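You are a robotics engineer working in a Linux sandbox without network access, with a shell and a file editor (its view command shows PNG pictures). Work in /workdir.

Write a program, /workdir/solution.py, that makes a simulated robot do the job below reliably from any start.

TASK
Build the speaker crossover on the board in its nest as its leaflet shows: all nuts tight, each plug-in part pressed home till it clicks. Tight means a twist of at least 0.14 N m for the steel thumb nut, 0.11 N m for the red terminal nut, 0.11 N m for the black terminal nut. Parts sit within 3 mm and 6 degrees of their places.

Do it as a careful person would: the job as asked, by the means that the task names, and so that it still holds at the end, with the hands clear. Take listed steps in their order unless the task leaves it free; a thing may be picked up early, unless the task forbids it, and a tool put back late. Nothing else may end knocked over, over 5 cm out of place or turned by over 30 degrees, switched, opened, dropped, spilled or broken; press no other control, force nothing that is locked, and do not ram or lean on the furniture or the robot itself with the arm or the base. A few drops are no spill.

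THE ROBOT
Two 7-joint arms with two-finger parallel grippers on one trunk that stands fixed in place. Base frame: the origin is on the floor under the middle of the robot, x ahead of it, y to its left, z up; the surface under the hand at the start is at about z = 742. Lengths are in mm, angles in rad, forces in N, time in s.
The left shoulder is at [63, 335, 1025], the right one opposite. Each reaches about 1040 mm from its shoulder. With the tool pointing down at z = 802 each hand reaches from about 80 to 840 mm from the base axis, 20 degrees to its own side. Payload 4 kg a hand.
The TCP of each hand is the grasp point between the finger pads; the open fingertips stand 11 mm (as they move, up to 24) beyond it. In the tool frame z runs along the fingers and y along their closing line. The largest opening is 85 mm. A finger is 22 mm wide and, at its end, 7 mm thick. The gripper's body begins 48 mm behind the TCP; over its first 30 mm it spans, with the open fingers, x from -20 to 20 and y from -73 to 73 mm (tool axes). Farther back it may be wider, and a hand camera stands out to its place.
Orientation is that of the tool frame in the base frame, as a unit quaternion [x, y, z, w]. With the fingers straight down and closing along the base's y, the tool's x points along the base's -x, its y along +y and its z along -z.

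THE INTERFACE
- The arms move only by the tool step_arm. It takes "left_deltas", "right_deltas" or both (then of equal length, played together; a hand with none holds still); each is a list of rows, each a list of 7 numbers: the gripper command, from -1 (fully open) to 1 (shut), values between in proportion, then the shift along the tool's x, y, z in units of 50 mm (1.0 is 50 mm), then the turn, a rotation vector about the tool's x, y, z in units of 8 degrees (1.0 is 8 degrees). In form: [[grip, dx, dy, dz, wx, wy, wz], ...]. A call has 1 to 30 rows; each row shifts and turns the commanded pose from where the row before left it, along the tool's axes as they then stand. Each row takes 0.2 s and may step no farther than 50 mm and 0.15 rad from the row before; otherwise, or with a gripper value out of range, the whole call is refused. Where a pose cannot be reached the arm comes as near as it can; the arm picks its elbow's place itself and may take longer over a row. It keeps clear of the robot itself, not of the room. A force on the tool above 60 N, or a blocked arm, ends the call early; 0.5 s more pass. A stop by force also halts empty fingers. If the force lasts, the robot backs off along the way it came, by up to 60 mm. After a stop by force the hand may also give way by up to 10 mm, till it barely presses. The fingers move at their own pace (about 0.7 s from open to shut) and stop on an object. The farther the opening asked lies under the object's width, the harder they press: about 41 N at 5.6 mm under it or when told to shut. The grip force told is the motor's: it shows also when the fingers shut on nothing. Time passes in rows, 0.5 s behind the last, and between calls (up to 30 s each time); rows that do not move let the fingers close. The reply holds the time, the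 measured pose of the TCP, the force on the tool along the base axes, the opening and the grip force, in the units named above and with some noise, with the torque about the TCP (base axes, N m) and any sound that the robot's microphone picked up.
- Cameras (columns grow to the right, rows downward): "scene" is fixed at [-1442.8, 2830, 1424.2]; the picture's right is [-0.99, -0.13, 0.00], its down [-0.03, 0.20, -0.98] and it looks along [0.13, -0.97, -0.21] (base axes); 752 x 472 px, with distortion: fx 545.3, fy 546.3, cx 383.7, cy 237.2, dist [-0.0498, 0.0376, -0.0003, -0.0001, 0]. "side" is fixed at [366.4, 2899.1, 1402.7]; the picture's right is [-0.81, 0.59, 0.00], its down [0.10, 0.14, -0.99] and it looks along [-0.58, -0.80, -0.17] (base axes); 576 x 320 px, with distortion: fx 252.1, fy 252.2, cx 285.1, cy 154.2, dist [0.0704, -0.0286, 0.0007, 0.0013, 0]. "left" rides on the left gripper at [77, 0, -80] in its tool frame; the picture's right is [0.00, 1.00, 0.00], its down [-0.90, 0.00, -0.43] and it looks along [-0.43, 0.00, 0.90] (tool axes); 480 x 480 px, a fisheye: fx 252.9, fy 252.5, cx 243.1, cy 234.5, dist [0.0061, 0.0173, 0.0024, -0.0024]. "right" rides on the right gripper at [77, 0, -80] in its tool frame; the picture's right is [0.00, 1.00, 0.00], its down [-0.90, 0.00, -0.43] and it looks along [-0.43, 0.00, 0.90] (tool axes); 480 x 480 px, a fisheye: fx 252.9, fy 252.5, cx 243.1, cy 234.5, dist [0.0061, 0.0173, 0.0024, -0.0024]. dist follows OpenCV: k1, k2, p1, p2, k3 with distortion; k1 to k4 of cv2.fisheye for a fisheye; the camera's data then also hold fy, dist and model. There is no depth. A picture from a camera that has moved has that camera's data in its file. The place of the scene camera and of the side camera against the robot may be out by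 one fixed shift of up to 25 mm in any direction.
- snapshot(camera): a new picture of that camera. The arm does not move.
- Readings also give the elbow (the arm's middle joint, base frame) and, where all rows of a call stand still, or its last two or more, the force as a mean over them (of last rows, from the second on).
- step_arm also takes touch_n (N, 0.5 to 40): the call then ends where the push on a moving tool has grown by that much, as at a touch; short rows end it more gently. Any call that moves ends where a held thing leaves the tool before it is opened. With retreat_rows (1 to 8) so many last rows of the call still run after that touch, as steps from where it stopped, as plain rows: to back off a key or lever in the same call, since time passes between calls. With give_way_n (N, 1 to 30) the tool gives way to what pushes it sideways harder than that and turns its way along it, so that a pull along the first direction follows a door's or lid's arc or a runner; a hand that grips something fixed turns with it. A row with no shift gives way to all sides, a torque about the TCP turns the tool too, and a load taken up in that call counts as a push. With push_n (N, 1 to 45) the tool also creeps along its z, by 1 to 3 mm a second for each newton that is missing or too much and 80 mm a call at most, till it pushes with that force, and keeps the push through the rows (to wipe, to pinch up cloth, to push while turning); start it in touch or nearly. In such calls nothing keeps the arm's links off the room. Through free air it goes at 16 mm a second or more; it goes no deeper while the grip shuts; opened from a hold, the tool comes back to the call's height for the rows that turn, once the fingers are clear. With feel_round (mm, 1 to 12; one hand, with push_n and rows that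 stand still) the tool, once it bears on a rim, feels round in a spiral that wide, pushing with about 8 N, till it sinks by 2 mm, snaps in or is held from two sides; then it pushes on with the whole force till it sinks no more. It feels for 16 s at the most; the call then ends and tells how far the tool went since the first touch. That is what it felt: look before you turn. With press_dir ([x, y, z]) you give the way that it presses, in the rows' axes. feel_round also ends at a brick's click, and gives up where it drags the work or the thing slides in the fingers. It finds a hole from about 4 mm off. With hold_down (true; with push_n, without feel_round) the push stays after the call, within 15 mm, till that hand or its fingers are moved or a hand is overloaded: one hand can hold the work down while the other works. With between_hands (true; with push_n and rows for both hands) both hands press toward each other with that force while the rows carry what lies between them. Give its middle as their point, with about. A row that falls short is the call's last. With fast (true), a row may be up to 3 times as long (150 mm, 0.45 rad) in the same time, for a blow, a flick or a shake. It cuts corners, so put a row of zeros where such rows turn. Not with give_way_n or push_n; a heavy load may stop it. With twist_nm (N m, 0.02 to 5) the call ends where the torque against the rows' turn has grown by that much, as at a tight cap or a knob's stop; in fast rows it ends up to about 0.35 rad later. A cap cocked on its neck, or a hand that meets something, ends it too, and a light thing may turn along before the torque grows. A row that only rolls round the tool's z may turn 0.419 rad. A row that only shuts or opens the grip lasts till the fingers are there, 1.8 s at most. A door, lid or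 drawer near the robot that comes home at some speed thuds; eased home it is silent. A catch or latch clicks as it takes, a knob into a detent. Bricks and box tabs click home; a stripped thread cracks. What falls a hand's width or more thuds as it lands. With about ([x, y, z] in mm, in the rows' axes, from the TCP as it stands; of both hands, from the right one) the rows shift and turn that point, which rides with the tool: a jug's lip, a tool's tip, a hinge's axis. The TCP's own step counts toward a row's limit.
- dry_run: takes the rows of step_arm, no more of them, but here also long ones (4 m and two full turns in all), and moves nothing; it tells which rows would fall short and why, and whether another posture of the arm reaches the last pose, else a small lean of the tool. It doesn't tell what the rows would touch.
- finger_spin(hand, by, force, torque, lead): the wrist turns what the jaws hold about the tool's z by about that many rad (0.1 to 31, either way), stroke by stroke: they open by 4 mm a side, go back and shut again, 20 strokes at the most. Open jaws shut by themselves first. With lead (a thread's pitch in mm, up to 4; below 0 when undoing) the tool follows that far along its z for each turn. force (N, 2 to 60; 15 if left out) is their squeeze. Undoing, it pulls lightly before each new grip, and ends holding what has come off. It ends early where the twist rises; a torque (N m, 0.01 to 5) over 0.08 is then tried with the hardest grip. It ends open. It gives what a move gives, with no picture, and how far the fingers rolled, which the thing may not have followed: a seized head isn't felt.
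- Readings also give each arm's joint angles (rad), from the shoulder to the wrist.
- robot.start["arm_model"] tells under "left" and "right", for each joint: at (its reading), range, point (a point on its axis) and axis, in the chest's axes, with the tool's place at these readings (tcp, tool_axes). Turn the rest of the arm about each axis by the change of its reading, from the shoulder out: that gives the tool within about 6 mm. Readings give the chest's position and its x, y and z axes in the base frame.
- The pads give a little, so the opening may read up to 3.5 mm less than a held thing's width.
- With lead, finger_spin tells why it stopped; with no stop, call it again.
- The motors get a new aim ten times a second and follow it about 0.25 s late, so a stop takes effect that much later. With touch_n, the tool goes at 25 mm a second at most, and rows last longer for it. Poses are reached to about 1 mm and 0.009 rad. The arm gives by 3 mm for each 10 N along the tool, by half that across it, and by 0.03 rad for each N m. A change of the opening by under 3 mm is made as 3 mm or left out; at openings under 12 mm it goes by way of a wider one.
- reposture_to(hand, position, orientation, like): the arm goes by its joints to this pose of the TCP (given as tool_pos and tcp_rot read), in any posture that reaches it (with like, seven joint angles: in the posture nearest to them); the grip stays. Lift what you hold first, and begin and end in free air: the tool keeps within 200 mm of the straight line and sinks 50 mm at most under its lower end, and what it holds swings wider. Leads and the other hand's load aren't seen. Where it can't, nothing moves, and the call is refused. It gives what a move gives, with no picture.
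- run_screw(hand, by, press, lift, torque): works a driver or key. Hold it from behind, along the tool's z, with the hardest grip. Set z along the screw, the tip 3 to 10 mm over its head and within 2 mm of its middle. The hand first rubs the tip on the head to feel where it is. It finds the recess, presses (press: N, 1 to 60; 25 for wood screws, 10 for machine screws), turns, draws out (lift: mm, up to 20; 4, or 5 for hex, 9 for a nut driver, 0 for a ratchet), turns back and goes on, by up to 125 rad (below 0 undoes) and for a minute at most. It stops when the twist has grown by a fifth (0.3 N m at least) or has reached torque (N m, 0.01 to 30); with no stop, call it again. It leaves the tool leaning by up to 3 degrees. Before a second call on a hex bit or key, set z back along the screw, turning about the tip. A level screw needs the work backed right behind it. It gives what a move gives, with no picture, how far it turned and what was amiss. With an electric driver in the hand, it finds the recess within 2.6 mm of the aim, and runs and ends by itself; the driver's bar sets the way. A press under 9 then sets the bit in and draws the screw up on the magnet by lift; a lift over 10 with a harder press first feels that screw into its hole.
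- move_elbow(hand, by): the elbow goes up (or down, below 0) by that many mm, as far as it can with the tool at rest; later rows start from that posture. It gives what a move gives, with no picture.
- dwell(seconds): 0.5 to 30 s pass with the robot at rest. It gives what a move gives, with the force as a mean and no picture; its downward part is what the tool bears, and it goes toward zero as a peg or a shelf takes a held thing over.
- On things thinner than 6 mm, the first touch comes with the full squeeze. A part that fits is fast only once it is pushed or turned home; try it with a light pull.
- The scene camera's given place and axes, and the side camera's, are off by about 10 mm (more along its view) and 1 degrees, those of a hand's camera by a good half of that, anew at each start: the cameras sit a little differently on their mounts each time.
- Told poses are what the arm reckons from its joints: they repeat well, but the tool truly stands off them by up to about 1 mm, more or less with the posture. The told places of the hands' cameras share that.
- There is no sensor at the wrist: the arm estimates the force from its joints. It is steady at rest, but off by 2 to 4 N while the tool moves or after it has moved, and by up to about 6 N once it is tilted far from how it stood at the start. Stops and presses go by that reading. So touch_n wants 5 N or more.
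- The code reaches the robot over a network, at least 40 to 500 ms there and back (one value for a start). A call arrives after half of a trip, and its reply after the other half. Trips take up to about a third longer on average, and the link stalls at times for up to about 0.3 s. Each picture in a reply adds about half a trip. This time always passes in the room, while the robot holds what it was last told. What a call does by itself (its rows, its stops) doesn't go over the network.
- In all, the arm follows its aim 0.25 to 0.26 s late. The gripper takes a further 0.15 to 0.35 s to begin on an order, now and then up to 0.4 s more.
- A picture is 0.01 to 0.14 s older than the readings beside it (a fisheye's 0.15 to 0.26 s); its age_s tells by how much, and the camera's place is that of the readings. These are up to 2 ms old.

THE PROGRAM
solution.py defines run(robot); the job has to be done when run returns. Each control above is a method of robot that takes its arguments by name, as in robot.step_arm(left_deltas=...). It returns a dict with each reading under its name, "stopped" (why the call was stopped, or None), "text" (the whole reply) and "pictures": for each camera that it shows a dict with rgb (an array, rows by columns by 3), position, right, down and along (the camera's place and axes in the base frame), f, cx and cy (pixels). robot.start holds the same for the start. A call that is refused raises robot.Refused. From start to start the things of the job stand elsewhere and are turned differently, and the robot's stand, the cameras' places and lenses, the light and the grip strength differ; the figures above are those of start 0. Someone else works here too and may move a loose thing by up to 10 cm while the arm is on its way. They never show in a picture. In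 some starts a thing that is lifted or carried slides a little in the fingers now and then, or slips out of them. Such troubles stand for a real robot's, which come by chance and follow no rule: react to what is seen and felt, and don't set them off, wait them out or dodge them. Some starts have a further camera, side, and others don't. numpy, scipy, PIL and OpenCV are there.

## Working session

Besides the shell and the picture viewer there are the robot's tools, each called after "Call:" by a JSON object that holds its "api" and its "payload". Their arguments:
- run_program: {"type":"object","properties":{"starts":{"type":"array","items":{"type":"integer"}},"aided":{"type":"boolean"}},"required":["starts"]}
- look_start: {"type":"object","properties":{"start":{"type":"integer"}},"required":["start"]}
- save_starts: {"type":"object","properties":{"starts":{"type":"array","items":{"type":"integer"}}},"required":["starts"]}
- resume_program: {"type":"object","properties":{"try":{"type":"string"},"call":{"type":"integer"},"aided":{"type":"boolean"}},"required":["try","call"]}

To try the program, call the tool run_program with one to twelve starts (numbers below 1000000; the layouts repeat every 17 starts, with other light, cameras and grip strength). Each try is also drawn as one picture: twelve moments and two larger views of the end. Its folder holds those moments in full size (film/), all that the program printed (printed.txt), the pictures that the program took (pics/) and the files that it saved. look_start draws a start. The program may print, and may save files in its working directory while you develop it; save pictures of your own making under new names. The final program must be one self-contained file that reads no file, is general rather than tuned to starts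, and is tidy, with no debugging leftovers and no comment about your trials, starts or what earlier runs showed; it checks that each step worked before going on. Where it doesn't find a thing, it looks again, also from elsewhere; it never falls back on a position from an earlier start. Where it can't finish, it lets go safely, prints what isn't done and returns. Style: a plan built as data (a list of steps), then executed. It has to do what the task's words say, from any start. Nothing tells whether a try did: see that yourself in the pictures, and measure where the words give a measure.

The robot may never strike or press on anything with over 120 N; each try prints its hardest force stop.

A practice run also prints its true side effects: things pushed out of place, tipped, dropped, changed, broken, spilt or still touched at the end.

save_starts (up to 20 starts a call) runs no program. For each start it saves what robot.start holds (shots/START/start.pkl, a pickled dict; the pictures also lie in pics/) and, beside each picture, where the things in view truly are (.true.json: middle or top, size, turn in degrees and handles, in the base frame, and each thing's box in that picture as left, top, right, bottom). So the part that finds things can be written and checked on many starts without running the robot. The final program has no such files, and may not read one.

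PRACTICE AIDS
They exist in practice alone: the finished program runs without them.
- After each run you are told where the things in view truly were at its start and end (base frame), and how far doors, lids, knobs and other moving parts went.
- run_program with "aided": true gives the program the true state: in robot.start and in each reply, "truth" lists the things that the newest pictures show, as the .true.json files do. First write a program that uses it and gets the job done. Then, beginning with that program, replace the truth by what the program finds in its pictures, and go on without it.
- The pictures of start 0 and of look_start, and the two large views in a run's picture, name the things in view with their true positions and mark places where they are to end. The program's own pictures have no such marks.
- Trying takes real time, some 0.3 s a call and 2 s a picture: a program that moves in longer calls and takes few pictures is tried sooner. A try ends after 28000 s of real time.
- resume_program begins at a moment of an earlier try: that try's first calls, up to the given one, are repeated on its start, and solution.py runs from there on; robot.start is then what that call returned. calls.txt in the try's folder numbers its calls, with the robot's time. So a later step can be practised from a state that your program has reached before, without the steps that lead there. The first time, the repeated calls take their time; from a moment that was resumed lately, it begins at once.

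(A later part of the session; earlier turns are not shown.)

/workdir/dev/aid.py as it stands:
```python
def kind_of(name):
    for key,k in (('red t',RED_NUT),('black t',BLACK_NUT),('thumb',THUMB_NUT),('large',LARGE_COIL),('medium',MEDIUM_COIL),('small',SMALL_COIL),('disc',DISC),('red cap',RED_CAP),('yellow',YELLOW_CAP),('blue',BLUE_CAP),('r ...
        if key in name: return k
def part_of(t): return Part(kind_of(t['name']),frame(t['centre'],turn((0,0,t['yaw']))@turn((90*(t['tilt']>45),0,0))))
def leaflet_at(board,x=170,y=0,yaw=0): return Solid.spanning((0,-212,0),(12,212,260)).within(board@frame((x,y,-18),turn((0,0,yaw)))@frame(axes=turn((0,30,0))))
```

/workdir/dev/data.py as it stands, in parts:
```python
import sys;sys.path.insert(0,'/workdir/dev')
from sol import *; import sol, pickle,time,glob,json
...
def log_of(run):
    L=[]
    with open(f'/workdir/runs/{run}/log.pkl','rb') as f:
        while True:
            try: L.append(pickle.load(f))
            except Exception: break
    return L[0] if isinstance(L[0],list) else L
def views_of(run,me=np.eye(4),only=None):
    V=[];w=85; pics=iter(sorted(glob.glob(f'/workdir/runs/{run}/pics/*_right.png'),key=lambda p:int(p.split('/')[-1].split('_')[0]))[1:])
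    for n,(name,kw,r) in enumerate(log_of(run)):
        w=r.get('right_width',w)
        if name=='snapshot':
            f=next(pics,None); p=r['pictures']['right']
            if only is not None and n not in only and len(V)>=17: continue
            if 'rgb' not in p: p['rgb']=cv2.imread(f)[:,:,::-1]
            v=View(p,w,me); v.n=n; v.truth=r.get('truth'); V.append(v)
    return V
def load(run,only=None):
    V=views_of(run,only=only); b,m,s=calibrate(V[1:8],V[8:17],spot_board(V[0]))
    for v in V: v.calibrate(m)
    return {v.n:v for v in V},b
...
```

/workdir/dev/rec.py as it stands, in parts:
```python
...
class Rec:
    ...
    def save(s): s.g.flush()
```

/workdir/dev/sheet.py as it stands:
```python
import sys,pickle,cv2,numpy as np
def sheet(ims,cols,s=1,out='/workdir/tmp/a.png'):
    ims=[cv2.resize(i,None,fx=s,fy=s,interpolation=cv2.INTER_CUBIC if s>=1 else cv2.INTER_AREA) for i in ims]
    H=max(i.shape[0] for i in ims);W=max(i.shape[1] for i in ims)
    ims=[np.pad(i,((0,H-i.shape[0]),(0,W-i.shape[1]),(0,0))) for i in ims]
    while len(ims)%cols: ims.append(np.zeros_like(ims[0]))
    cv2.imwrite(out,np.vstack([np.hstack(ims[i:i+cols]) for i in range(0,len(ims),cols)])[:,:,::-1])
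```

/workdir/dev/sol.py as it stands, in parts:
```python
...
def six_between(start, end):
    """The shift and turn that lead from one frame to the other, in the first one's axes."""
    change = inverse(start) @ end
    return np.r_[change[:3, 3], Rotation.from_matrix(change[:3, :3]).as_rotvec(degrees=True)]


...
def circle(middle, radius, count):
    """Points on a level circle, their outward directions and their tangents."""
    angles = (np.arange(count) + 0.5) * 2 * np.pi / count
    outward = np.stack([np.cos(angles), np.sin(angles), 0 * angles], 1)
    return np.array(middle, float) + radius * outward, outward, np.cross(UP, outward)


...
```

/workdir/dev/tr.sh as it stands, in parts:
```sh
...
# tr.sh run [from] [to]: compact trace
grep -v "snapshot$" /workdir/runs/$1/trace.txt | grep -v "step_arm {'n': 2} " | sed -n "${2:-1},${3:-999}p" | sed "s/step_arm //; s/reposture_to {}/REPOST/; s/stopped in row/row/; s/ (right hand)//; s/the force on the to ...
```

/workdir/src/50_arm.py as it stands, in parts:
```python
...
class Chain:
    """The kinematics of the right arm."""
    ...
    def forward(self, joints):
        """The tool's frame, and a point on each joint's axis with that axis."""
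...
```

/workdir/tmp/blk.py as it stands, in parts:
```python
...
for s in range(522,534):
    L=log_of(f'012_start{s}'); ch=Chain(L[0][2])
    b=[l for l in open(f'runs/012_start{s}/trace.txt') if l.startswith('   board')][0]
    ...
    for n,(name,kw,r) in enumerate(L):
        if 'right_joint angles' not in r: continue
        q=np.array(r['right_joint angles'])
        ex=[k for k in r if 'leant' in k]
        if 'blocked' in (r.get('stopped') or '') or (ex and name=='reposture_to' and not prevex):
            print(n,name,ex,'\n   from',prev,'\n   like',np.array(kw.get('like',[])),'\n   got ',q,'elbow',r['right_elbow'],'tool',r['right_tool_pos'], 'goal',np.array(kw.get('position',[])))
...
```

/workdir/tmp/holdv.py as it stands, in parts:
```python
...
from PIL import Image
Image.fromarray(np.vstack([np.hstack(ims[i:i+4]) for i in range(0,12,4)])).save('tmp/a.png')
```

```bash
cd /workdir; cat > tmp/rep.py <<'E'
import sys; sys.path.insert(0,'/workdir/dev')
from data import *
R=[]
for s in range(522,534):
    L=log_of(f'012_start{s}'); ch=Chain(L[0][2])
    prev=None
    for n,(name,kw,r) in enumerate(L):
        if 'right_joint angles' not in r: continue
        q=np.array(r['right_joint angles'])
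        if name=='reposture_to':
            like=np.array(kw['like'])
            P=np.array([ch.forward(j)[0][:3,3] for j in np.linspace(prev,like,25)])
            a,b=P[0],P[-1]; t=np.clip((P-a)@(b-a)/((b-a)@(b-a)+1e-9),0,1)
            dev=np.linalg.norm(P-(a+t[:,None]*(b-a)),axis=1).max(); sink=min(a[2],b[2])-P[:,2].min()
            d=abs(like-prev)
            R.append((s,n,r['time']-pt,dev,sink,np.linalg.norm(np.diff(P,axis=0),axis=1).sum(),float(bool(r['stopped'])),float(L[n-1][0]=='snapshot'),abs(q-like).max(),*d))
            if n<10 and s==522: print(r['text'][:900])
        prev=q; pt=r['time']
R=np.array(R); np.save('tmp/rep.npy',R); print(len(R))
import matplotlib; matplotlib.use('Agg'); import matplotlib.pyplot as plt
f,ax=plt.subplots(1,2,figsize=(14,7))
ok=(R[:,6]==0)&(R[:,7]==0)
bad=(R[:,3]>200)|(R[:,4]>50)
m=R[:,9:].max(1)
ax[0].scatter(m[ok&~bad],R[ok&~bad,2],s=6); ax[0].scatter(m[ok&bad],R[ok&bad,2],s=8,c='r'); ax[0].set_ylim(0,25)
ax[1].scatter(R[:,3],R[:,4],s=5); st=R[:,6]>0; ax[1].scatter(R[st,3],R[st,4],c='r')
plt.savefig('tmp/a.png',dpi=80)
E
python3 tmp/rep.py
```

```text
time: 11.6
left_tool_pos: [301.3, 499.4, 1099.6]
left_tcp_rot: [-0.001, 1.0, 0.0, 0.0]
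left_contact_force: [-0.4, -0.7, -1.4]
left_ft_torque: [-0.01, -0.05, 0.06]
left_width: 85.2
left_grip_force: 0.0
left_joint angles: [1.26, -0.62, 1.1, 1.752, 0.548, 1.682, 2.962]
left_elbow: [-5.1, 561.0, 1370.9]
right_tool_pos: [555.3, -485.8, 880.6]
right_tcp_rot: [0.001, 0.977, 0.001, 0.215]
right_contact_force: [0.0, 1.4, -1.2]
right_ft_torque: [-0.04, -0.01, -0.04]
right_width: 85.2
right_grip_force: 0.0
right_joint angles: [-0.077, 0.496, 0.456, 1.967, -0.934, 0.494, -1.913]
right_elbow: [262.1, -352.1, 1394.0]
chest position: [0.0, 0.0, 1024.7]
chest axes: [[1.0, 0.0, 0.0], [0.0, 1.0, 0.0], [0.0, 0.0, 1.0]]
time: 18.0
left_tool_pos: [301.3, 499.4, 1099.6]
left_tcp_rot: [-0.001, 1.0, 0.0, 0.0]
left_contact_force: [-0.1, 0.6, -0.8]
left_ft_torque: [-0.2, -0.01, -0.03]
left_width: 85.2
left_grip_force: 0.1
left_joint angles: [1.26, -0.62, 1.1, 1.752, 0.548, 1.682, 2.962]
left_elbow: [-5.1, 561.0, 1370.9]
right_tool_pos: [568.6, -408.8, 854.6]
right_tcp_rot: [-0.696, 0.696, -0.122, -0.124]
right_contact_force: [-1.2, 0.3, -1.5]
right_ft_torque: [-0.16, -0.16, -0.01]
right_width: 85.2
right_grip_force: 0.1
right_joint angles: [0.08, 0.695, 0.049, 1.578, 0.401, 0.929, -1.866]
right_elbow: [329.1, -313.9, 1348.2]
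chest position: [0.0, 0.0, 1024.7]
chest axes: [[1.0, 0.0, 0.0], [0.0, 1.0, 0.0], [0.0, 0.0, 1.0]]
1278Traceback (most recent call last):
  File "/workdir/tmp/rep.py", line 20, in <module>
    import matplotlib; matplotlib.use('Agg'); import matplotlib.pyplot as plt
    ^^^^^^^^^^^^^^^^^
ModuleNotFoundError: No module named 'matplotlib'
```

```bash
cd /workdir; cat > tmp/rep2.py <<'E'
import numpy as np, cv2
np.set_printoptions(precision=2,suppress=True,linewidth=170)
R=np.load('tmp/rep.npy'); m=R[:,9:].max(1)
im=np.full((700,1300,3),255,np.uint8)
for r,x in zip(R,m):
    bad=r[3]>200 or r[4]>50
    c=(0,0,255) if r[6] else (0,160,255) if bad else (0,160,0) if r[7] else (200,0,0)
    cv2.circle(im,(int(20+x*200),int(690-r[2]*35)),2 if not(bad or r[6]) else 4,c,-1)
for k in range(7): cv2.putText(im,str(k),(20+k*200,695),0,.5,(0,0,0))
for k in range(0,20,2): cv2.putText(im,str(k),(0,690-k*35),0,.5,(0,0,0))
cv2.imwrite('tmp/a.png',im)
print(R[(R[:,3]>170)|(R[:,4]>40)|(R[:,6]>0)][:60])
print(np.sort(R[:,8])[-30:])
E
python3 tmp/rep2.py
```

```text
[[ 522.    480.      7.4   102.64   47.92  229.41    0.      0.      0.06    0.86    0.34    0.03    0.34    1.42    0.49    1.63]
 [ 522.    527.      8.2   112.65   43.79  287.12    0.      0.      0.01    0.86    0.13    0.03    0.65    1.69    0.4     2.03]
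 [ 522.    638.      7.9   115.53   45.58  261.94    0.      0.      0.06    0.86    0.11    0.04    0.56    1.6     0.38    1.9 ]
 [ 522.    820.      8.4   123.33   42.74  276.56    0.      0.      0.02    0.68    0.02    0.39    0.11    1.66    0.13    1.85]
 [ 522.    875.      5.8    88.01   42.8   203.43    0.      0.      0.01    0.79    0.27    0.07    0.67    1.43    0.65    1.67]
 [ 522.    885.      8.    114.42   44.61  262.34    0.      0.      0.06    0.88    0.16    0.02    0.68    1.62    0.46    1.96]
 [ 523.    525.      9.7    85.4    41.18  190.31    0.      0.      0.06    0.15    0.39    0.84    0.64    1.47    0.86    3.01]
 [ 523.    535.      8.3   122.     42.51  272.57    0.      0.      0.02    0.63    0.2     0.41    0.32    1.67    0.17    1.8 ]
 [ 523.    651.      4.9   193.89   20.32  452.45    1.      0.      2.23    0.02    0.17    0.92    1.46    2.2     0.33    2.38]
 [ 523.    674.      4.    183.26   22.24  427.52    1.      0.      2.11    0.11    0.13    0.91    1.32    2.12    0.25    2.31]
 [ 523.    699.      4.9   178.87   24.41  416.67    1.      0.      2.08    0.18    0.08    0.93    1.15    2.07    0.14    2.27]
 [ 523.    779.      7.4   150.19   63.6   385.18    0.      0.      0.02    1.01    0.03    0.44    0.4     1.93    0.52    1.95]
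 [ 523.    919.      3.6   192.88   23.16  451.99    1.      0.      2.2     0.19    0.07    0.94    1.1     2.11    0.11    2.31]
 [ 523.    942.      8.4   116.55   40.29  276.03    0.      0.      0.05    0.85    0.23    0.02    0.89    1.72    0.62    2.09]
 [ 523.   1006.      7.2    98.01    0.6   268.6     1.      0.      2.82    0.37    0.55    0.38    1.16    1.07    1.35    3.68]
 [ 525.    510.      8.1   103.94   45.7   266.52    0.      0.      0.05    0.87    0.12    0.02    0.02    1.51    0.06    1.85]
 [ 525.    576.      7.8   107.28   50.44  237.06    0.      0.      0.02    0.95    0.12    0.06    0.03    1.41    0.11    1.73]
 [ 525.    709.      8.2   113.05   44.03  259.84    0.      0.      0.06    0.87    0.17    0.03    0.71    1.62    0.49    1.96]
 [ 525.    806.      7.9    78.14   47.24  251.67    0.      0.      0.07    0.57    0.27    0.42    0.48    1.64    0.49    1.63]
 [ 525.    871.      7.9    92.73   49.74  227.95    0.      0.      0.01    0.82    0.51    0.06    0.97    1.51    0.96    1.69]
 [ 527.    545.      7.7   167.54   56.93  461.28    0.      0.      0.06    0.29    0.54    0.47    1.15    2.33    1.11    1.65]
 [ 527.    640.      2.9    15.3     0.    127.03    1.      0.      1.01    0.07    0.38    0.      0.8     0.65    0.71    1.56]
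 [ 528.    106.      1.6    67.23    0.    507.19    1.      0.      1.02    1.06    0.09    0.02    0.19    0.01    0.1     1.12]
 [ 528.    469.      4.4   178.8     0.    910.3     0.      0.      0.02    1.43    0.62    0.      0.93    0.03    0.17    0.43]
 [ 528.    669.      6.3   108.45   61.15  291.08    0.      0.      0.07    0.53    0.31    0.03    0.51    1.53    0.82    1.38]
 [ 528.    893.      6.8   119.02    7.64  443.72    1.      0.      0.33    0.55    0.21    0.07    0.73    1.32    1.29    2.5 ]
 [ 529.    212.      2.2    11.91    0.    190.49    1.      0.      0.01    0.44    0.16    0.1     0.31    0.11    0.19    0.27]
 [ 529.    467.     12.4   197.91   31.81  465.71    0.      0.      0.02    0.08    0.43    0.87    0.78    2.08    0.8     3.94]
 [ 529.    626.      9.6   180.97   22.86  423.      1.      0.      0.04    0.08    0.2     0.88    1.39    2.1     0.28    2.34]
 [ 529.    672.      6.1     0.3     0.     57.18    1.      0.      4.05    0.01    0.11    0.      0.21    0.01    0.11    5.31]
 [ 530.    434.     10.    184.01   21.16  432.75    0.      0.      0.02    0.04    0.24    0.9     1.53    2.14    0.36    2.4 ]
 [ 530.    816.      3.8   238.65   22.96  580.71    1.      0.      2.06    0.09    0.11    0.92    1.31    2.41    0.17    2.34]
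 [ 530.    907.      7.3    99.31   51.89  225.88    0.      0.      0.01    0.9     0.35    0.07    0.59    1.42    0.61    1.64]
 [ 532.    615.      4.5   206.45   11.69  503.33    1.      0.      2.39    0.13    0.07    0.92    1.34    2.32    0.27    2.47]
 [ 532.    639.      9.7   178.53   22.78  416.86    0.      0.      0.04    0.15    0.1     0.88    1.25    2.07    0.19    2.3 ]
 [ 532.    741.      8.1    60.49   57.6   306.04    0.      0.      0.02    0.36    0.51    0.38    1.6     1.85    0.56    1.71]
 [ 532.    760.      4.3     6.01    0.    150.45    1.      0.      1.53    0.28    0.07    0.02    0.13    0.02    0.07    2.62]]
[0.46 0.47 0.47 0.47 0.48 0.48 0.48 0.48 0.48 0.48 0.48 0.48 0.48 0.49 0.49 0.49 0.49 0.49 0.5  1.01 1.02 1.53 2.06 2.08 2.11 2.2  2.23 2.39 2.82 4.05]
```

View /workdir/tmp/a.png

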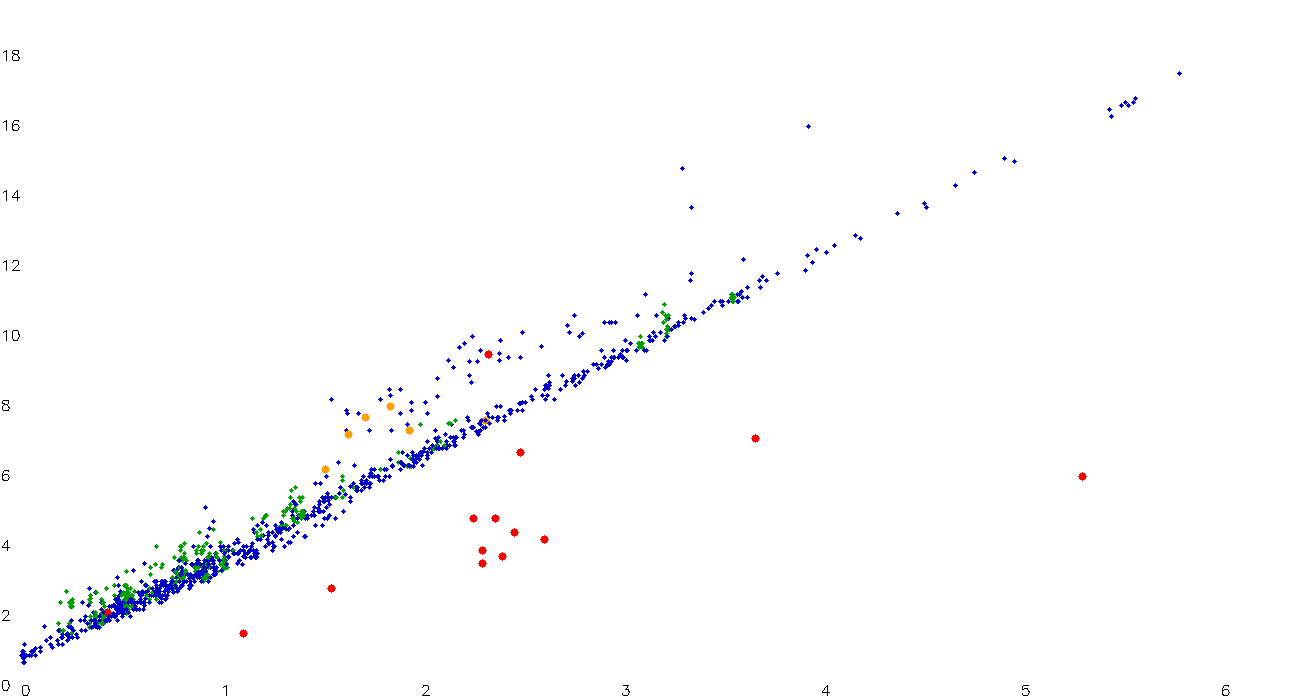

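```bash
cd /workdir; cat > tmp/rep3.py <<'E'
import sys; sys.path.insert(0,'/workdir/dev')
from data import *
rows=[]
for s in range(522,534):
    L=log_of(f'012_start{s}'); ch=Chain(L[0][2])
    prev=None
    for n,(name,kw,r) in enumerate(L):
        if 'right_joint angles' not in r: continue
        q=np.array(r['right_joint angles'])
        if name=='reposture_to':
            like=np.array(kw['like'])
            end=like if r['stopped'] else q
            F=[ch.forward(j)[0] for j in np.linspace(prev,end,25)]; P=np.array([f[:3,3] for f in F])
            a,b=P[0],P[-1]; t=np.clip((P-a)@(b-a)/((b-a)@(b-a)+1e-9),0,1)
            dev=np.linalg.norm(P-(a+t[:,None]*(b-a)),axis=1).max(); sink=min(a[2],b[2])-P[:,2].min()
            dev2=np.linalg.norm(P-np.linspace(a,b,25),axis=1).max()
            tilt=[np.degrees(np.arccos(-f[2,2])) for f in F]
            d=abs(end-prev)
            rows.append(dict(s=s,n=n,ex=r['time']-pt-0.9-2.85*d.max(),dev=dev,dev2=dev2,sink=sink,tilt=max(tilt)-max(tilt[0],tilt[-1]),stop=bool(r['stopped']),snap=L[n-1][0]=='snapshot',prev=prev,like=like,q=q,d=d,w=r['right_width'],g=r['right_grip_force']))
        prev=q; pt=r['time']
pickle.dump(rows,open('tmp/rows.pkl','wb'))
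print('slow')
for r in rows:
    if (r['ex']>1.1 and not r['snap'] and r['d'].max()>1.2) : print(r['s'],r['n'],'ex %.1f dev %.0f %.0f sink %.0f tilt+ %.0f'%(r['ex'],r['dev'],r['dev2'],r['sink'],r['tilt']),r['d'],int(r['g']))
print('not slow, large')
for r in rows:
    if r['ex']<0.5 and not r['stop'] and (r['sink']>28 or r['dev']>130): print(r['s'],r['n'],'ex %.1f dev %.0f %.0f sink %.0f tilt+ %.0f'%(r['ex'],r['dev'],r['dev2'],r['sink'],r['tilt']),r['d'],int(r['g']))
print('off like')
k=[r for r in rows if not r['stop'] and abs(r['q']-r['like']).max()>0.15]
print(len(k))
for r in k[::8]: print(r['s'],r['n'],r['prev'],r['like'],r['q'])
E
python3 tmp/rep3.py
```

```text
slow
522 480 ex 1.9 dev 100 100 sink 49 tilt+ 0 [0.89 0.33 0.04 0.34 1.38 0.47 1.6 ] 50
522 527 ex 1.5 dev 112 124 sink 44 tilt+ 0 [0.86 0.13 0.02 0.65 1.69 0.41 2.02] 50
522 573 ex 2.7 dev 22 30 sink 19 tilt+ 0 [0.42 0.02 0.09 0.3  0.7  0.05 2.18] 51
522 638 ex 1.6 dev 113 113 sink 47 tilt+ 0 [0.9  0.11 0.02 0.55 1.56 0.41 1.88] 49
522 686 ex 3.4 dev 52 58 sink 0 tilt+ 0 [0.05 0.54 0.04 1.05 0.65 1.05 3.33] 50
522 754 ex 1.7 dev 88 88 sink 19 tilt+ 0 [0.43 0.33 0.39 1.15 1.49 0.59 2.4 ] 50
522 820 ex 2.2 dev 122 123 sink 43 tilt+ 0 [0.7  0.03 0.37 0.11 1.65 0.12 1.85] 51
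522 885 ex 1.6 dev 112 112 sink 46 tilt+ 0 [0.91 0.16 0.04 0.68 1.59 0.5  1.94] 50
522 950 ex 1.5 dev 90 90 sink 16 tilt+ 0 [0.39 0.36 0.4  1.24 1.51 0.65 2.51] 50
523 535 ex 2.3 dev 121 121 sink 43 tilt+ 0 [0.64 0.2  0.4  0.32 1.66 0.18 1.79] 51
523 582 ex 1.2 dev 97 160 sink 0 tilt+ 0 [0.52 0.41 0.89 0.87 1.94 0.31 1.87] 51
523 723 ex 1.7 dev 143 143 sink 31 tilt+ 0 [0.53 0.24 0.42 1.05 1.91 0.47 2.25] 51
523 853 ex 2.1 dev 144 145 sink 30 tilt+ 1 [0.67 0.28 0.42 0.93 2.   0.8  2.24] 51
523 942 ex 1.6 dev 114 114 sink 41 tilt+ 0 [0.89 0.23 0.03 0.89 1.69 0.65 2.07] 51
523 1030 ex 1.5 dev 95 95 sink 13 tilt+ 2 [0.35 0.4  0.41 1.37 1.57 0.72 2.61] 52
525 510 ex 2.0 dev 102 115 sink 47 tilt+ 0 [0.9  0.12 0.03 0.01 1.48 0.03 1.83] 50
525 576 ex 1.9 dev 107 107 sink 50 tilt+ 0 [0.94 0.12 0.04 0.03 1.42 0.11 1.74] 51
525 709 ex 1.8 dev 110 110 sink 46 tilt+ 0 [0.91 0.17 0.03 0.71 1.59 0.52 1.94] 50
525 757 ex 2.5 dev 25 43 sink 2 tilt+ 0 [0.17 0.21 0.23 0.37 1.07 0.18 1.84] 50
525 806 ex 2.4 dev 75 107 sink 48 tilt+ 0 [0.59 0.27 0.35 0.48 1.58 0.47 1.6 ] 50
525 871 ex 2.2 dev 93 94 sink 50 tilt+ 0 [0.82 0.5  0.05 0.97 1.51 0.96 1.7 ] 50
525 937 ex 1.3 dev 21 22 sink 0 tilt+ 0 [0.22 0.79 0.04 0.8  0.48 0.74 1.82] 51
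527 414 ex 4.0 dev 91 94 sink 12 tilt+ 0 [0.47 0.39 0.38 0.79 0.81 1.3  3.95] 51
527 480 ex 1.2 dev 110 112 sink 7 tilt+ 4 [0.09 0.28 0.83 1.45 1.55 0.41 2.96] 51
527 592 ex 1.2 dev 9 10 sink 4 tilt+ 0 [0.07 0.09 0.06 0.01 0.13 0.36 3.58] 51
527 639 ex 3.0 dev 21 51 sink 0 tilt+ 0 [0.08 0.38 0.01 0.8  0.64 0.71 1.56] 50
528 125 ex 1.3 dev 6 6 sink 0 tilt+ 0 [0.   0.26 0.07 0.4  0.09 0.46 3.32] 41
528 573 ex 1.3 dev 7 8 sink 4 tilt+ 0 [0.28 0.01 0.06 0.22 0.34 0.14 2.77] 41
528 669 ex 1.2 dev 106 110 sink 63 tilt+ 0 [0.56 0.32 0.04 0.5  1.48 0.8  1.35] 41
528 800 ex 1.3 dev 4 4 sink 1 tilt+ 0 [0.18 0.08 0.05 0.   0.22 0.04 2.93] 42
528 847 ex 1.7 dev 123 169 sink 33 tilt+ 2 [0.17 0.27 0.14 0.73 2.28 0.76 2.43] 41
528 1031 ex 1.3 dev 3 3 sink 0 tilt+ 0 [0.17 0.14 0.08 0.12 0.18 0.13 2.9 ] 41
529 504 ex 2.2 dev 101 142 sink 28 tilt+ 0 [0.69 0.13 0.39 0.1  1.7  0.16 2.14] 50
529 626 ex 2.0 dev 181 183 sink 23 tilt+ 2 [0.08 0.2  0.88 1.39 2.1  0.28 2.34] 38
529 691 ex 1.6 dev 3 5 sink 0 tilt+ 0 [0.05 0.27 0.06 0.42 0.05 0.36 3.1 ] 50
530 434 ex 2.3 dev 183 185 sink 21 tilt+ 4 [0.04 0.25 0.89 1.53 2.14 0.37 2.4 ] 41
530 573 ex 1.5 dev 120 140 sink 33 tilt+ 0 [0.85 0.07 0.02 0.54 1.78 0.48 2.26] 41
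530 678 ex 2.4 dev 77 91 sink 36 tilt+ 0 [0.59 0.37 0.43 1.45 1.62 0.5  2.14] 41
530 861 ex 1.7 dev 129 130 sink 9 tilt+ 4 [0.02 0.28 0.86 1.5  1.71 0.44 2.73] 42
530 907 ex 1.7 dev 99 99 sink 52 tilt+ 0 [0.91 0.35 0.08 0.59 1.42 0.61 1.64] 42
531 652 ex 4.7 dev 91 91 sink 0 tilt+ 0 [0.01 0.59 0.05 1.17 0.95 1.19 3.28] 44
531 709 ex 1.6 dev 22 23 sink 0 tilt+ 0 [0.24 0.79 0.05 0.78 0.48 0.73 1.72] 44
531 802 ex 2.1 dev 86 144 sink 17 tilt+ 0 [0.45 0.23 0.79 0.66 1.7  0.03 2.26] 44
531 867 ex 1.5 dev 130 131 sink 10 tilt+ 4 [0.02 0.28 0.86 1.48 1.72 0.44 2.75] 45
531 933 ex 2.7 dev 134 135 sink 25 tilt+ 0 [0.32 0.01 0.84 0.63 1.73 0.11 2.21] 44
532 639 ex 2.2 dev 175 177 sink 23 tilt+ 2 [0.17 0.13 0.84 1.24 2.06 0.23 2.3 ] 44
532 694 ex 1.2 dev 54 112 sink 31 tilt+ 0 [0.87 0.33 0.16 0.59 1.4  0.67 2.03] 44
532 741 ex 1.9 dev 60 111 sink 58 tilt+ 0 [0.38 0.51 0.36 1.6  1.85 0.57 1.71] 45
532 915 ex 2.0 dev 28 28 sink 15 tilt+ 0 [0.51 0.1  0.06 0.15 0.69 0.03 2.36] 45
532 1006 ex 1.5 dev 7 11 sink 0 tilt+ 0 [0.13 0.33 0.07 0.57 0.14 0.59 3.33] 44
533 525 ex 2.0 dev 5 11 sink 2 tilt+ 0 [0.04 0.44 0.07 0.63 0.4  0.43 2.74] 37
533 573 ex 2.3 dev 107 120 sink 39 tilt+ 0 [0.7  0.15 0.36 0.19 1.6  0.11 1.9 ] 38
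533 620 ex 2.5 dev 19 43 sink 0 tilt+ 0 [0.1  0.42 0.03 0.77 0.5  0.71 1.61] 37
533 736 ex 2.8 dev 168 171 sink 25 tilt+ 0 [0.21 0.14 0.89 1.16 1.98 0.15 2.26] 37
533 804 ex 1.4 dev 7 8 sink 3 tilt+ 0 [0.28 0.01 0.06 0.23 0.34 0.14 2.79] 37
533 888 ex 2.1 dev 132 132 sink 35 tilt+ 0 [0.61 0.15 0.41 0.76 1.75 0.24 2.08] 37
533 954 ex 2.1 dev 150 151 sink 17 tilt+ 3 [0.07 0.26 0.87 1.44 1.89 0.38 2.51] 37
not slow, large
522 810 ex 0.2 dev 80 82 sink 37 tilt+ 0 [0.11 0.3  0.78 0.51 1.46 0.67 3.08] 0
522 875 ex 0.1 dev 88 89 sink 43 tilt+ 0 [0.79 0.27 0.06 0.67 1.43 0.66 1.67] 0
522 940 ex 0.0 dev 70 72 sink 29 tilt+ 0 [0.4  0.54 0.82 1.19 1.05 1.16 0.97] 0
523 525 ex 0.3 dev 81 84 sink 40 tilt+ 0 [0.12 0.39 0.78 0.63 1.44 0.83 2.99] 0
523 594 ex 0.2 dev 161 165 sink 31 tilt+ 0 [0.07 0.3  0.83 0.7  1.93 0.58 3.78] 0
527 404 ex -0.0 dev 95 128 sink 29 tilt+ 0 [0.69 0.08 0.96 0.46 1.94 0.76 3.23] 0
527 489 ex -0.0 dev 136 140 sink 30 tilt+ 0 [0.   0.26 0.82 0.58 1.68 0.58 3.59] 0
527 545 ex 0.3 dev 162 185 sink 58 tilt+ 0 [0.32 0.54 0.41 1.15 2.29 1.09 1.63] 50
528 469 ex -0.6 dev 179 184 sink 0 tilt+ 0 [1.42 0.62 0.02 0.93 0.01 0.17 0.44] 0
528 744 ex 0.1 dev 136 141 sink 31 tilt+ 0 [0.02 0.24 0.82 0.61 1.7  0.56 3.59] 0
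529 467 ex 0.3 dev 196 201 sink 32 tilt+ 0 [0.07 0.43 0.85 0.79 2.07 0.79 3.93] 0
530 443 ex 0.2 dev 160 164 sink 32 tilt+ 0 [0.13 0.24 0.9  0.74 1.91 0.56 0.64] 0
530 737 ex 0.1 dev 99 102 sink 38 tilt+ 0 [0.04 0.2  0.83 0.25 1.67 0.44 3.36] 0
530 870 ex 0.2 dev 138 142 sink 32 tilt+ 0 [0.02 0.26 0.85 0.59 1.69 0.59 3.59] 0
531 876 ex -0.0 dev 140 143 sink 32 tilt+ 0 [0.04 0.26 0.88 0.59 1.7  0.59 3.58] 0
531 942 ex -0.1 dev 94 96 sink 29 tilt+ 0 [0.07 0.39 0.81 0.1  1.31 0.81 3.01] 0
532 509 ex 0.0 dev 142 145 sink 9 tilt+ 6 [0.81 0.14 0.5  0.78 2.49 0.21 1.71] 0
532 648 ex -0.0 dev 146 149 sink 32 tilt+ 0 [0.03 0.31 0.84 0.58 1.77 0.61 3.62] 0
533 667 ex 0.4 dev 155 203 sink 0 tilt+ 0 [0.43 0.47 0.42 0.1  2.38 0.54 0.01] 37
533 746 ex 0.2 dev 129 133 sink 32 tilt+ 0 [0.01 0.27 0.83 0.52 1.61 0.62 3.48] 0
533 963 ex 0.1 dev 138 142 sink 31 tilt+ 0 [0.02 0.25 0.85 0.6  1.7  0.58 0.47] 0
533 991 ex 0.1 dev 59 92 sink 41 tilt+ 0 [0.15 0.28 0.87 0.13 1.73 0.24 0.33] 0
off like
23
524 49 [ 0.6   0.07 -0.07  2.2   0.13  0.78 -0.76] [-0.54  0.    0.    2.26 -0.1   0.76  0.61] [-0.08 -0.01  0.46  2.27 -0.1   0.76  0.61]
527 49 [ 0.58  0.07 -0.08  2.2   0.13  0.77 -0.75] [-0.54  0.01  0.    2.26 -0.1   0.76  0.61] [-0.1  -0.    0.44  2.27 -0.1   0.76  0.61]
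528 49 [ 0.58  0.06 -0.1   2.21  0.12  0.77 -0.76] [-0.55 -0.    0.    2.27 -0.11  0.76  0.62] [-0.09 -0.02  0.46  2.28 -0.1   0.76  0.62]
```

```bash
cd /workdir; cat > tmp/rep4.py <<'E'
import sys; sys.path.insert(0,'/workdir/dev')
from data import *
rows=pickle.load(open('tmp/rows.pkl','rb')); ch=Chain(log_of('012_start524')[0][2])
for r in rows:
    if r['stop']:
        T=ch.forward(r['q'])[0]; ts=np.linspace(0,1,101)
        J=[r['prev']+t*(r['like']-r['prev']) for t in ts]
        E=np.array([six_between(ch.forward(j)[0],T) for j in J]); i=(np.linalg.norm(E[:,:3],axis=1)+3*np.linalg.norm(E[:,3:],axis=1)).argmin()
        print(r['s'],r['n'],'t',ts[i],'pose gap',E[i],'joint gap',r['q']-J[i])
E
python3 tmp/rep4.py; grep -n "" runs/012_start523/calls.txt | sed -n '648,654p' | cut -c1-400; python3 - <<'E'
import sys; sys.path.insert(0,'/workdir/dev')
from data import *
L=log_of('012_start523'); print(L[651][2]['text'][-900:]); print(L[723][2]['text'][-700:]); print(L[0][2].keys())
E
```

```text
523 651 t 0.22 pose gap [  1.98   0.89   1.8   32.87  10.22 -13.21] joint gap [-0.33 -0.32 -0.13  0.46 -0.18 -0.62  0.38]
523 674 t 0.23 pose gap [  2.29  -0.38   2.48  32.83   8.73 -12.75] joint gap [-0.36 -0.3  -0.19  0.48 -0.13 -0.64  0.33]
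523 699 t 0.22 pose gap [ -4.48   1.13  12.76  30.25  10.88 -11.89] joint gap [-0.28 -0.33 -0.15  0.55 -0.11 -0.7   0.31]
523 919 t 0.14 pose gap [ 1.77  2.46  5.37 21.26  9.34 -8.41] joint gap [-0.21 -0.24 -0.14  0.42 -0.06 -0.53  0.21]
523 1006 t 0.44 pose gap [-2.27 -0.47  2.56 45.81  7.19 -1.97] joint gap [-0.51  0.03 -0.37 -0.3  -0.61  0.05  0.76]
527 640 t 0.44 pose gap [ 0.09  3.34  1.67  0.6  -8.38 -3.36] joint gap [-0.07 -0.02 -0.03 -0.06 -0.09  0.02  0.14]
528 106 t 0.1 pose gap [-0.41  1.96  0.42 -0.02  0.14 -0.35] joint gap [-0.    0.   -0.   -0.   -0.   -0.    0.01]
528 893 t 0.71 pose gap [  0.4   -0.24  -1.34  37.89  -0.89 -10.16] joint gap [-0.4  -0.03 -0.29 -0.13 -0.35  0.04  0.44]
529 212 t 0.97 pose gap [ 0.02  0.33 -0.74 -0.19 -0.27 -0.23] joint gap [-0.01 -0.   -0.01  0.    0.   -0.    0.  ]
529 626 t 0.98 pose gap [ 0.56 -0.37 -0.35 -1.48 -1.06 -2.18] joint gap [ 0.02 -0.03 -0.    0.02 -0.02 -0.05  0.03]
529 672 t 0.24 pose gap [-0.05 -0.39  0.25 -0.08  0.11  0.39] joint gap [ 0.02 -0.    0.03  0.   -0.02 -0.    0.01]
530 816 t 0.18 pose gap [20.36 28.05 -8.57 32.39 16.02 -4.68] joint gap [-0.48 -0.36 -0.34  0.52  0.05 -0.69  0.14]
532 615 t 0.23 pose gap [ -4.64  11.14  -1.42  33.67  16.68 -15.3 ] joint gap [-0.43 -0.35 -0.18  0.4  -0.19 -0.57  0.49]
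532 760 t 0.42 pose gap [ 0.35 -0.49  0.55 -0.12  0.01  0.19] joint gap [ 0.01 -0.    0.01  0.   -0.   -0.   -0.  ]
648:648 2049.6 s step_arm
649:649 2051.2 s step_arm
650:650 2053.4 s step_arm
651:651 2058.3 s reposture_to
652:652 2059.5 s step_arm
653:653 2062.8 s reposture_to
654:654 2063.9 s reposture_to
9.6, 501.0, 1100.7]
left_tcp_rot: [-0.002, 1.0, 0.0, 0.001]
left_contact_force: [0.2, -0.8, -0.8]
left_ft_torque: [0.35, 0.05, -0.13]
left_width: 85.1
left_grip_force: 0.0
left_joint angles: [-1.737, 0.689, -2.014, 1.702, 0.621, 1.74, 2.875]
left_elbow: [2.1, 587.0, 1353.1]
right_tool_pos: [320.9, -612.0, 833.5]
right_tcp_rot: [0.77, -0.61, -0.147, -0.116]
right_contact_force: [1.6, -0.5, 0.5]
right_ft_torque: [-0.09, 0.2, 0.09]
right_width: 32.0
right_grip_force: 51.9
right_joint angles: [-1.14, 0.724, -0.314, 1.674, 0.044, 1.108, -0.501]
right_elbow: [171.0, -584.1, 1340.9]
the right upper arm leant on something, up to 23 N
chest position: [0.1, -0.1, 1024.7]
chest axes: [[1.0, 0.0, 0.0], [0.0, 1.0, 0.0], [0.0, 0.0, 1.0]]
head pan, tilt: [-0.813, 0.791]
stops so far: 1
stopped (right hand): the arm was blocked (upper arm on something outside); the commanded pose is now the measured one

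left_width: 85.1
left_grip_force: 0.0
left_joint angles: [-1.737, 0.689, -2.014, 1.702, 0.623, 1.74, 2.873]
left_elbow: [2.1, 587.0, 1353.1]
right_tool_pos: [438.7, -606.0, 855.1]
right_tcp_rot: [0.648, -0.623, 0.316, 0.304]
right_contact_force: [-0.4, -2.5, -0.4]
right_ft_torque: [0.24, -0.03, 0.33]
right_width: 32.0
right_grip_force: 51.5
right_joint angles: [-0.377, 0.759, -0.405, 2.108, 1.536, 1.171, -2.766]
right_elbow: [326.0, -441.9, 1332.0]
the right upper arm leant on something, up to 19 N
chest position: [0.1, 0.1, 1024.8]
chest axes: [[1.0, 0.0, 0.0], [0.0, 1.0, 0.0], [0.0, 0.0, 1.0]]
head pan, tilt: [-0.813, 0.791]
hardest press of base, trunk or arm so far: 55 N
stops so far: 3
dict_keys(['stopped', 'text', 'time', 'left_tool_pos', 'left_tcp_rot', 'left_contact_force', 'left_ft_torque', 'left_width', 'left_grip_force', 'left_joint angles', 'left_elbow', 'right_tool_pos', 'right_tcp_rot', 'right_contact_force', 'right_ft_torque', 'right_width', 'right_grip_force', 'right_joint angles', 'right_elbow', 'chest position', 'chest axes', 'head pan, tilt', 'truth', 'arm_model'])
```

```bash
cd /workdir
show(){ sed -n "$2,$3p" runs/012_start$1/trace.txt | grep -v "snapshot$" | grep -v "step_arm {'n': 2} " | sed "s/step_arm //; s/reposture_to {}/REPOST/; s/stopped in row/row/; s/ (right hand)//; s/the force on the tool changed by as much as was asked.*now l\?/TOUCH/; s/too=//; s/con=/F/; s/'//g; s/, /,/g; s/; the commanded.*//" | cut -c1-175; echo; }
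show 525 882 897; show 527 852 864; show 529 890 903; show 532 994 1007;
```

```text
#661 t2150.4 REPOST [455.5,-738.5,854.3] F[1.7,0.8,1.6] wid=36.8 gri=0.0  
   see <orange HIGH plug [ 444.7 -754.6  748.3] top=[ 0.62  0.78 -0.08] x=142 []> 0.85 [-0.45 -0.1  -0.6   5.06 -1.25 -0.64]
#664 t2153.9 {n: 3} [455.9,-741.7,811.4] F[1.4,0.6,2.5] wid=36.8 gri=0.1  
#665 t2156.5 {n: 8,touch_n: 12} [456.5,-740.2,774.2] F[2.3,-1.0,1.8] wid=36.8 gri=0.1  
   see <orange HIGH plug [ 443.  -755.1  748. ] top=[ 0.59  0.79 -0.17] x=144 []> 0.83 [ 1.09 -0.31 -1.44  4.95  2.24  1.02]
#668 t2160.4 {n: 5,touch_n: 8} [454.2,-740.7,766.6] F[1.0,-0.8,2.2] wid=36.8 gri=0.0  
#669 t2162.2 {n: 1} [454.1,-740.7,766.5] F[1.1,-0.2,1.7] wid=20.3 gri=50.8  
#670 t2164.0 {n: 6} [453.8,-740.5,836.7] F[0.2,0.2,0.5] wid=0.0 gri=41.0 row 5: the held thing left the tool
   TROUBLE the orange HIGH plug slipped out
#672 t2167.5 {n: 1} [453.7,-741.4,855.2] F[1.2,0.6,1.7] wid=85.0 gri=0.1  
#673 t2178.2 REPOST [393.6,-740.6,903.3] F[0.2,0.0,-1.1] wid=85.0 gri=0.0  

#633 t1905.8 {n: 8,touch_n: 12} [393.2,-598.9,774.1] F[0.9,-0.3,1.0] wid=36.8 gri=0.0  
   see <orange HIGH plug [ 398.3 -615.1  746.9] top=[-0.3   0.95 -0.  ] x=-162 []> 0.86 [ 0.2  -0.03 -1.27 -0.    0.66 -0.  ]
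#636 t1908.4 {n: 4,touch_n: 8} [393.0,-599.5,768.0] F[0.4,0.0,1.2] wid=36.8 gri=0.0  
#637 t1909.7 {n: 1} [392.9,-599.7,768.2] F[1.1,0.0,0.4] wid=20.0 gri=51.5  
#638 t1911.7 {n: 7} [393.0,-600.1,859.5] F[2.1,-0.7,0.3] wid=20.0 gri=50.9  
   refused 2 [-0.3   0.46  0.01  2.35  1.75  0.53  0.52] [-0.45  1.22  0.    0.76  0.46  1.95 -2.59]
#639 t1920.0 REPOST [424.2,-758.1,912.2] F[1.6,2.7,0.6] wid=20.0 gri=50.4  
#640 t1922.9 REPOST [410.2,-731.4,890.7] F[-0.3,-0.1,-0.8] wid=0.0 gri=41.3 stopped: the held thing left the tool
   TROUBLE the orange HIGH plug slipped out
#641 t1924.7 {n: 1} [410.4,-731.1,890.6] F[-0.6,0.1,-0.7] wid=85.3 gri=0.0  {heard: thud}
#642 t1933.3 REPOST [349.3,-731.3,903.1] F[-0.2,-0.9,0.2] wid=85.3 gri=0.0  

   see <orange HIGH plug [ 313.4 -671.   747.2] top=[ 0.04 -1.    0.  ] x=3 []> 1.0 [-0.1  -0.02  0.95  0.    4.48  0.  ]
#665 t2078.1 {n: 3} [313.1,-670.0,811.8] F[-2.3,1.2,-0.2] wid=36.9 gri=0.0  
#666 t2080.5 {n: 8,touch_n: 12} [313.7,-671.0,774.3] F[-2.2,-0.2,-0.2] wid=36.9 gri=0.1  
   see <orange HIGH plug [ 313.6 -670.9  747.2] top=[ 0.04 -1.    0.  ] x=2 []> 1.0 [ 0.22  0.   -0.1   0.   -0.26 -0.  ]
#669 t2083.8 {n: 4,touch_n: 8} [313.2,-671.3,766.2] F[0.6,1.3,-0.1] wid=36.9 gri=0.2  
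#670 t2085.2 {n: 1} [313.3,-671.5,766.4] F[0.5,1.2,0.2] wid=20.0 gri=51.0  
#671 t2087.4 {n: 7} [313.3,-671.4,864.8] F[-2.9,-0.3,-2.5] wid=20.0 gri=51.0  
#672 t2093.5 REPOST [321.3,-682.7,865.0] F[-1.0,1.6,-0.3] wid=0.0 gri=41.1 stopped: the held thing left the tool
   TROUBLE the orange HIGH plug slipped out
#673 t2095.5 {n: 1} [321.0,-682.6,864.5] F[-1.1,1.5,0.3] wid=85.3 gri=0.0  
#674 t2097.0 REPOST [310.0,-683.0,903.1] F[-1.7,0.9,0.3] wid=85.3 gri=0.1  

   see <orange HIGH plug [ 388.1 -683.8  749.8] top=[-0.  0.  1.] x=104 []> 1.0 [ 0.19  0.22  0.01  0.   -0.    1.19]
#753 t2050.7 {n: 3} [388.3,-683.6,817.0] F[2.1,1.1,-0.3] wid=29.6 gri=0.1  {hardest press of base,trunk or arm so far: 120 N}
#754 t2052.9 {n: 8,touch_n: 12} [388.2,-683.7,779.3] F[0.7,0.1,0.2] wid=29.6 gri=0.1  {hardest press of base,trunk or arm so far: 120 N}
   see <orange HIGH plug [ 388.4 -683.5  749.8] top=[-0.  0.  1.] x=102 []> 0.9 [ 0.16 -0.39  0.    0.   -0.   -2.29]
#757 t2055.4 {n: 4,touch_n: 8} [388.3,-683.7,772.4] F[1.0,1.6,-0.3] wid=29.6 gri=0.0  {hardest press of base,trunk or arm so far: 120 N}
#758 t2056.5 {n: 1} [388.3,-683.6,772.4] F[0.8,1.7,-0.3] wid=14.0 gri=44.9  {hardest press of base,trunk or arm so far: 120 N}
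#759 t2058.5 {n: 7} [387.6,-683.2,864.2] F[0.4,2.2,1.7] wid=14.0 gri=45.3  {hardest press of base,trunk or arm so far: 120 N}
#760 t2062.8 REPOST [440.5,-648.9,863.6] F[2.5,0.7,-0.9] wid=0.0 gri=35.7 stopped: the held thing left the tool
   TROUBLE the orange HIGH plug slipped out
#761 t2064.5 {n: 1} [440.3,-649.3,863.9] F[2.2,-0.1,-0.6] wid=85.3 gri=0.0  {hardest press of base,trunk or arm so far: 120 N}
#762 t2066.3 REPOST [379.9,-648.7,902.6] F[1.8,0.6,-0.3] wid=85.3 gri=0.1  {hardest press of base,trunk or arm so far: 120 N}
```

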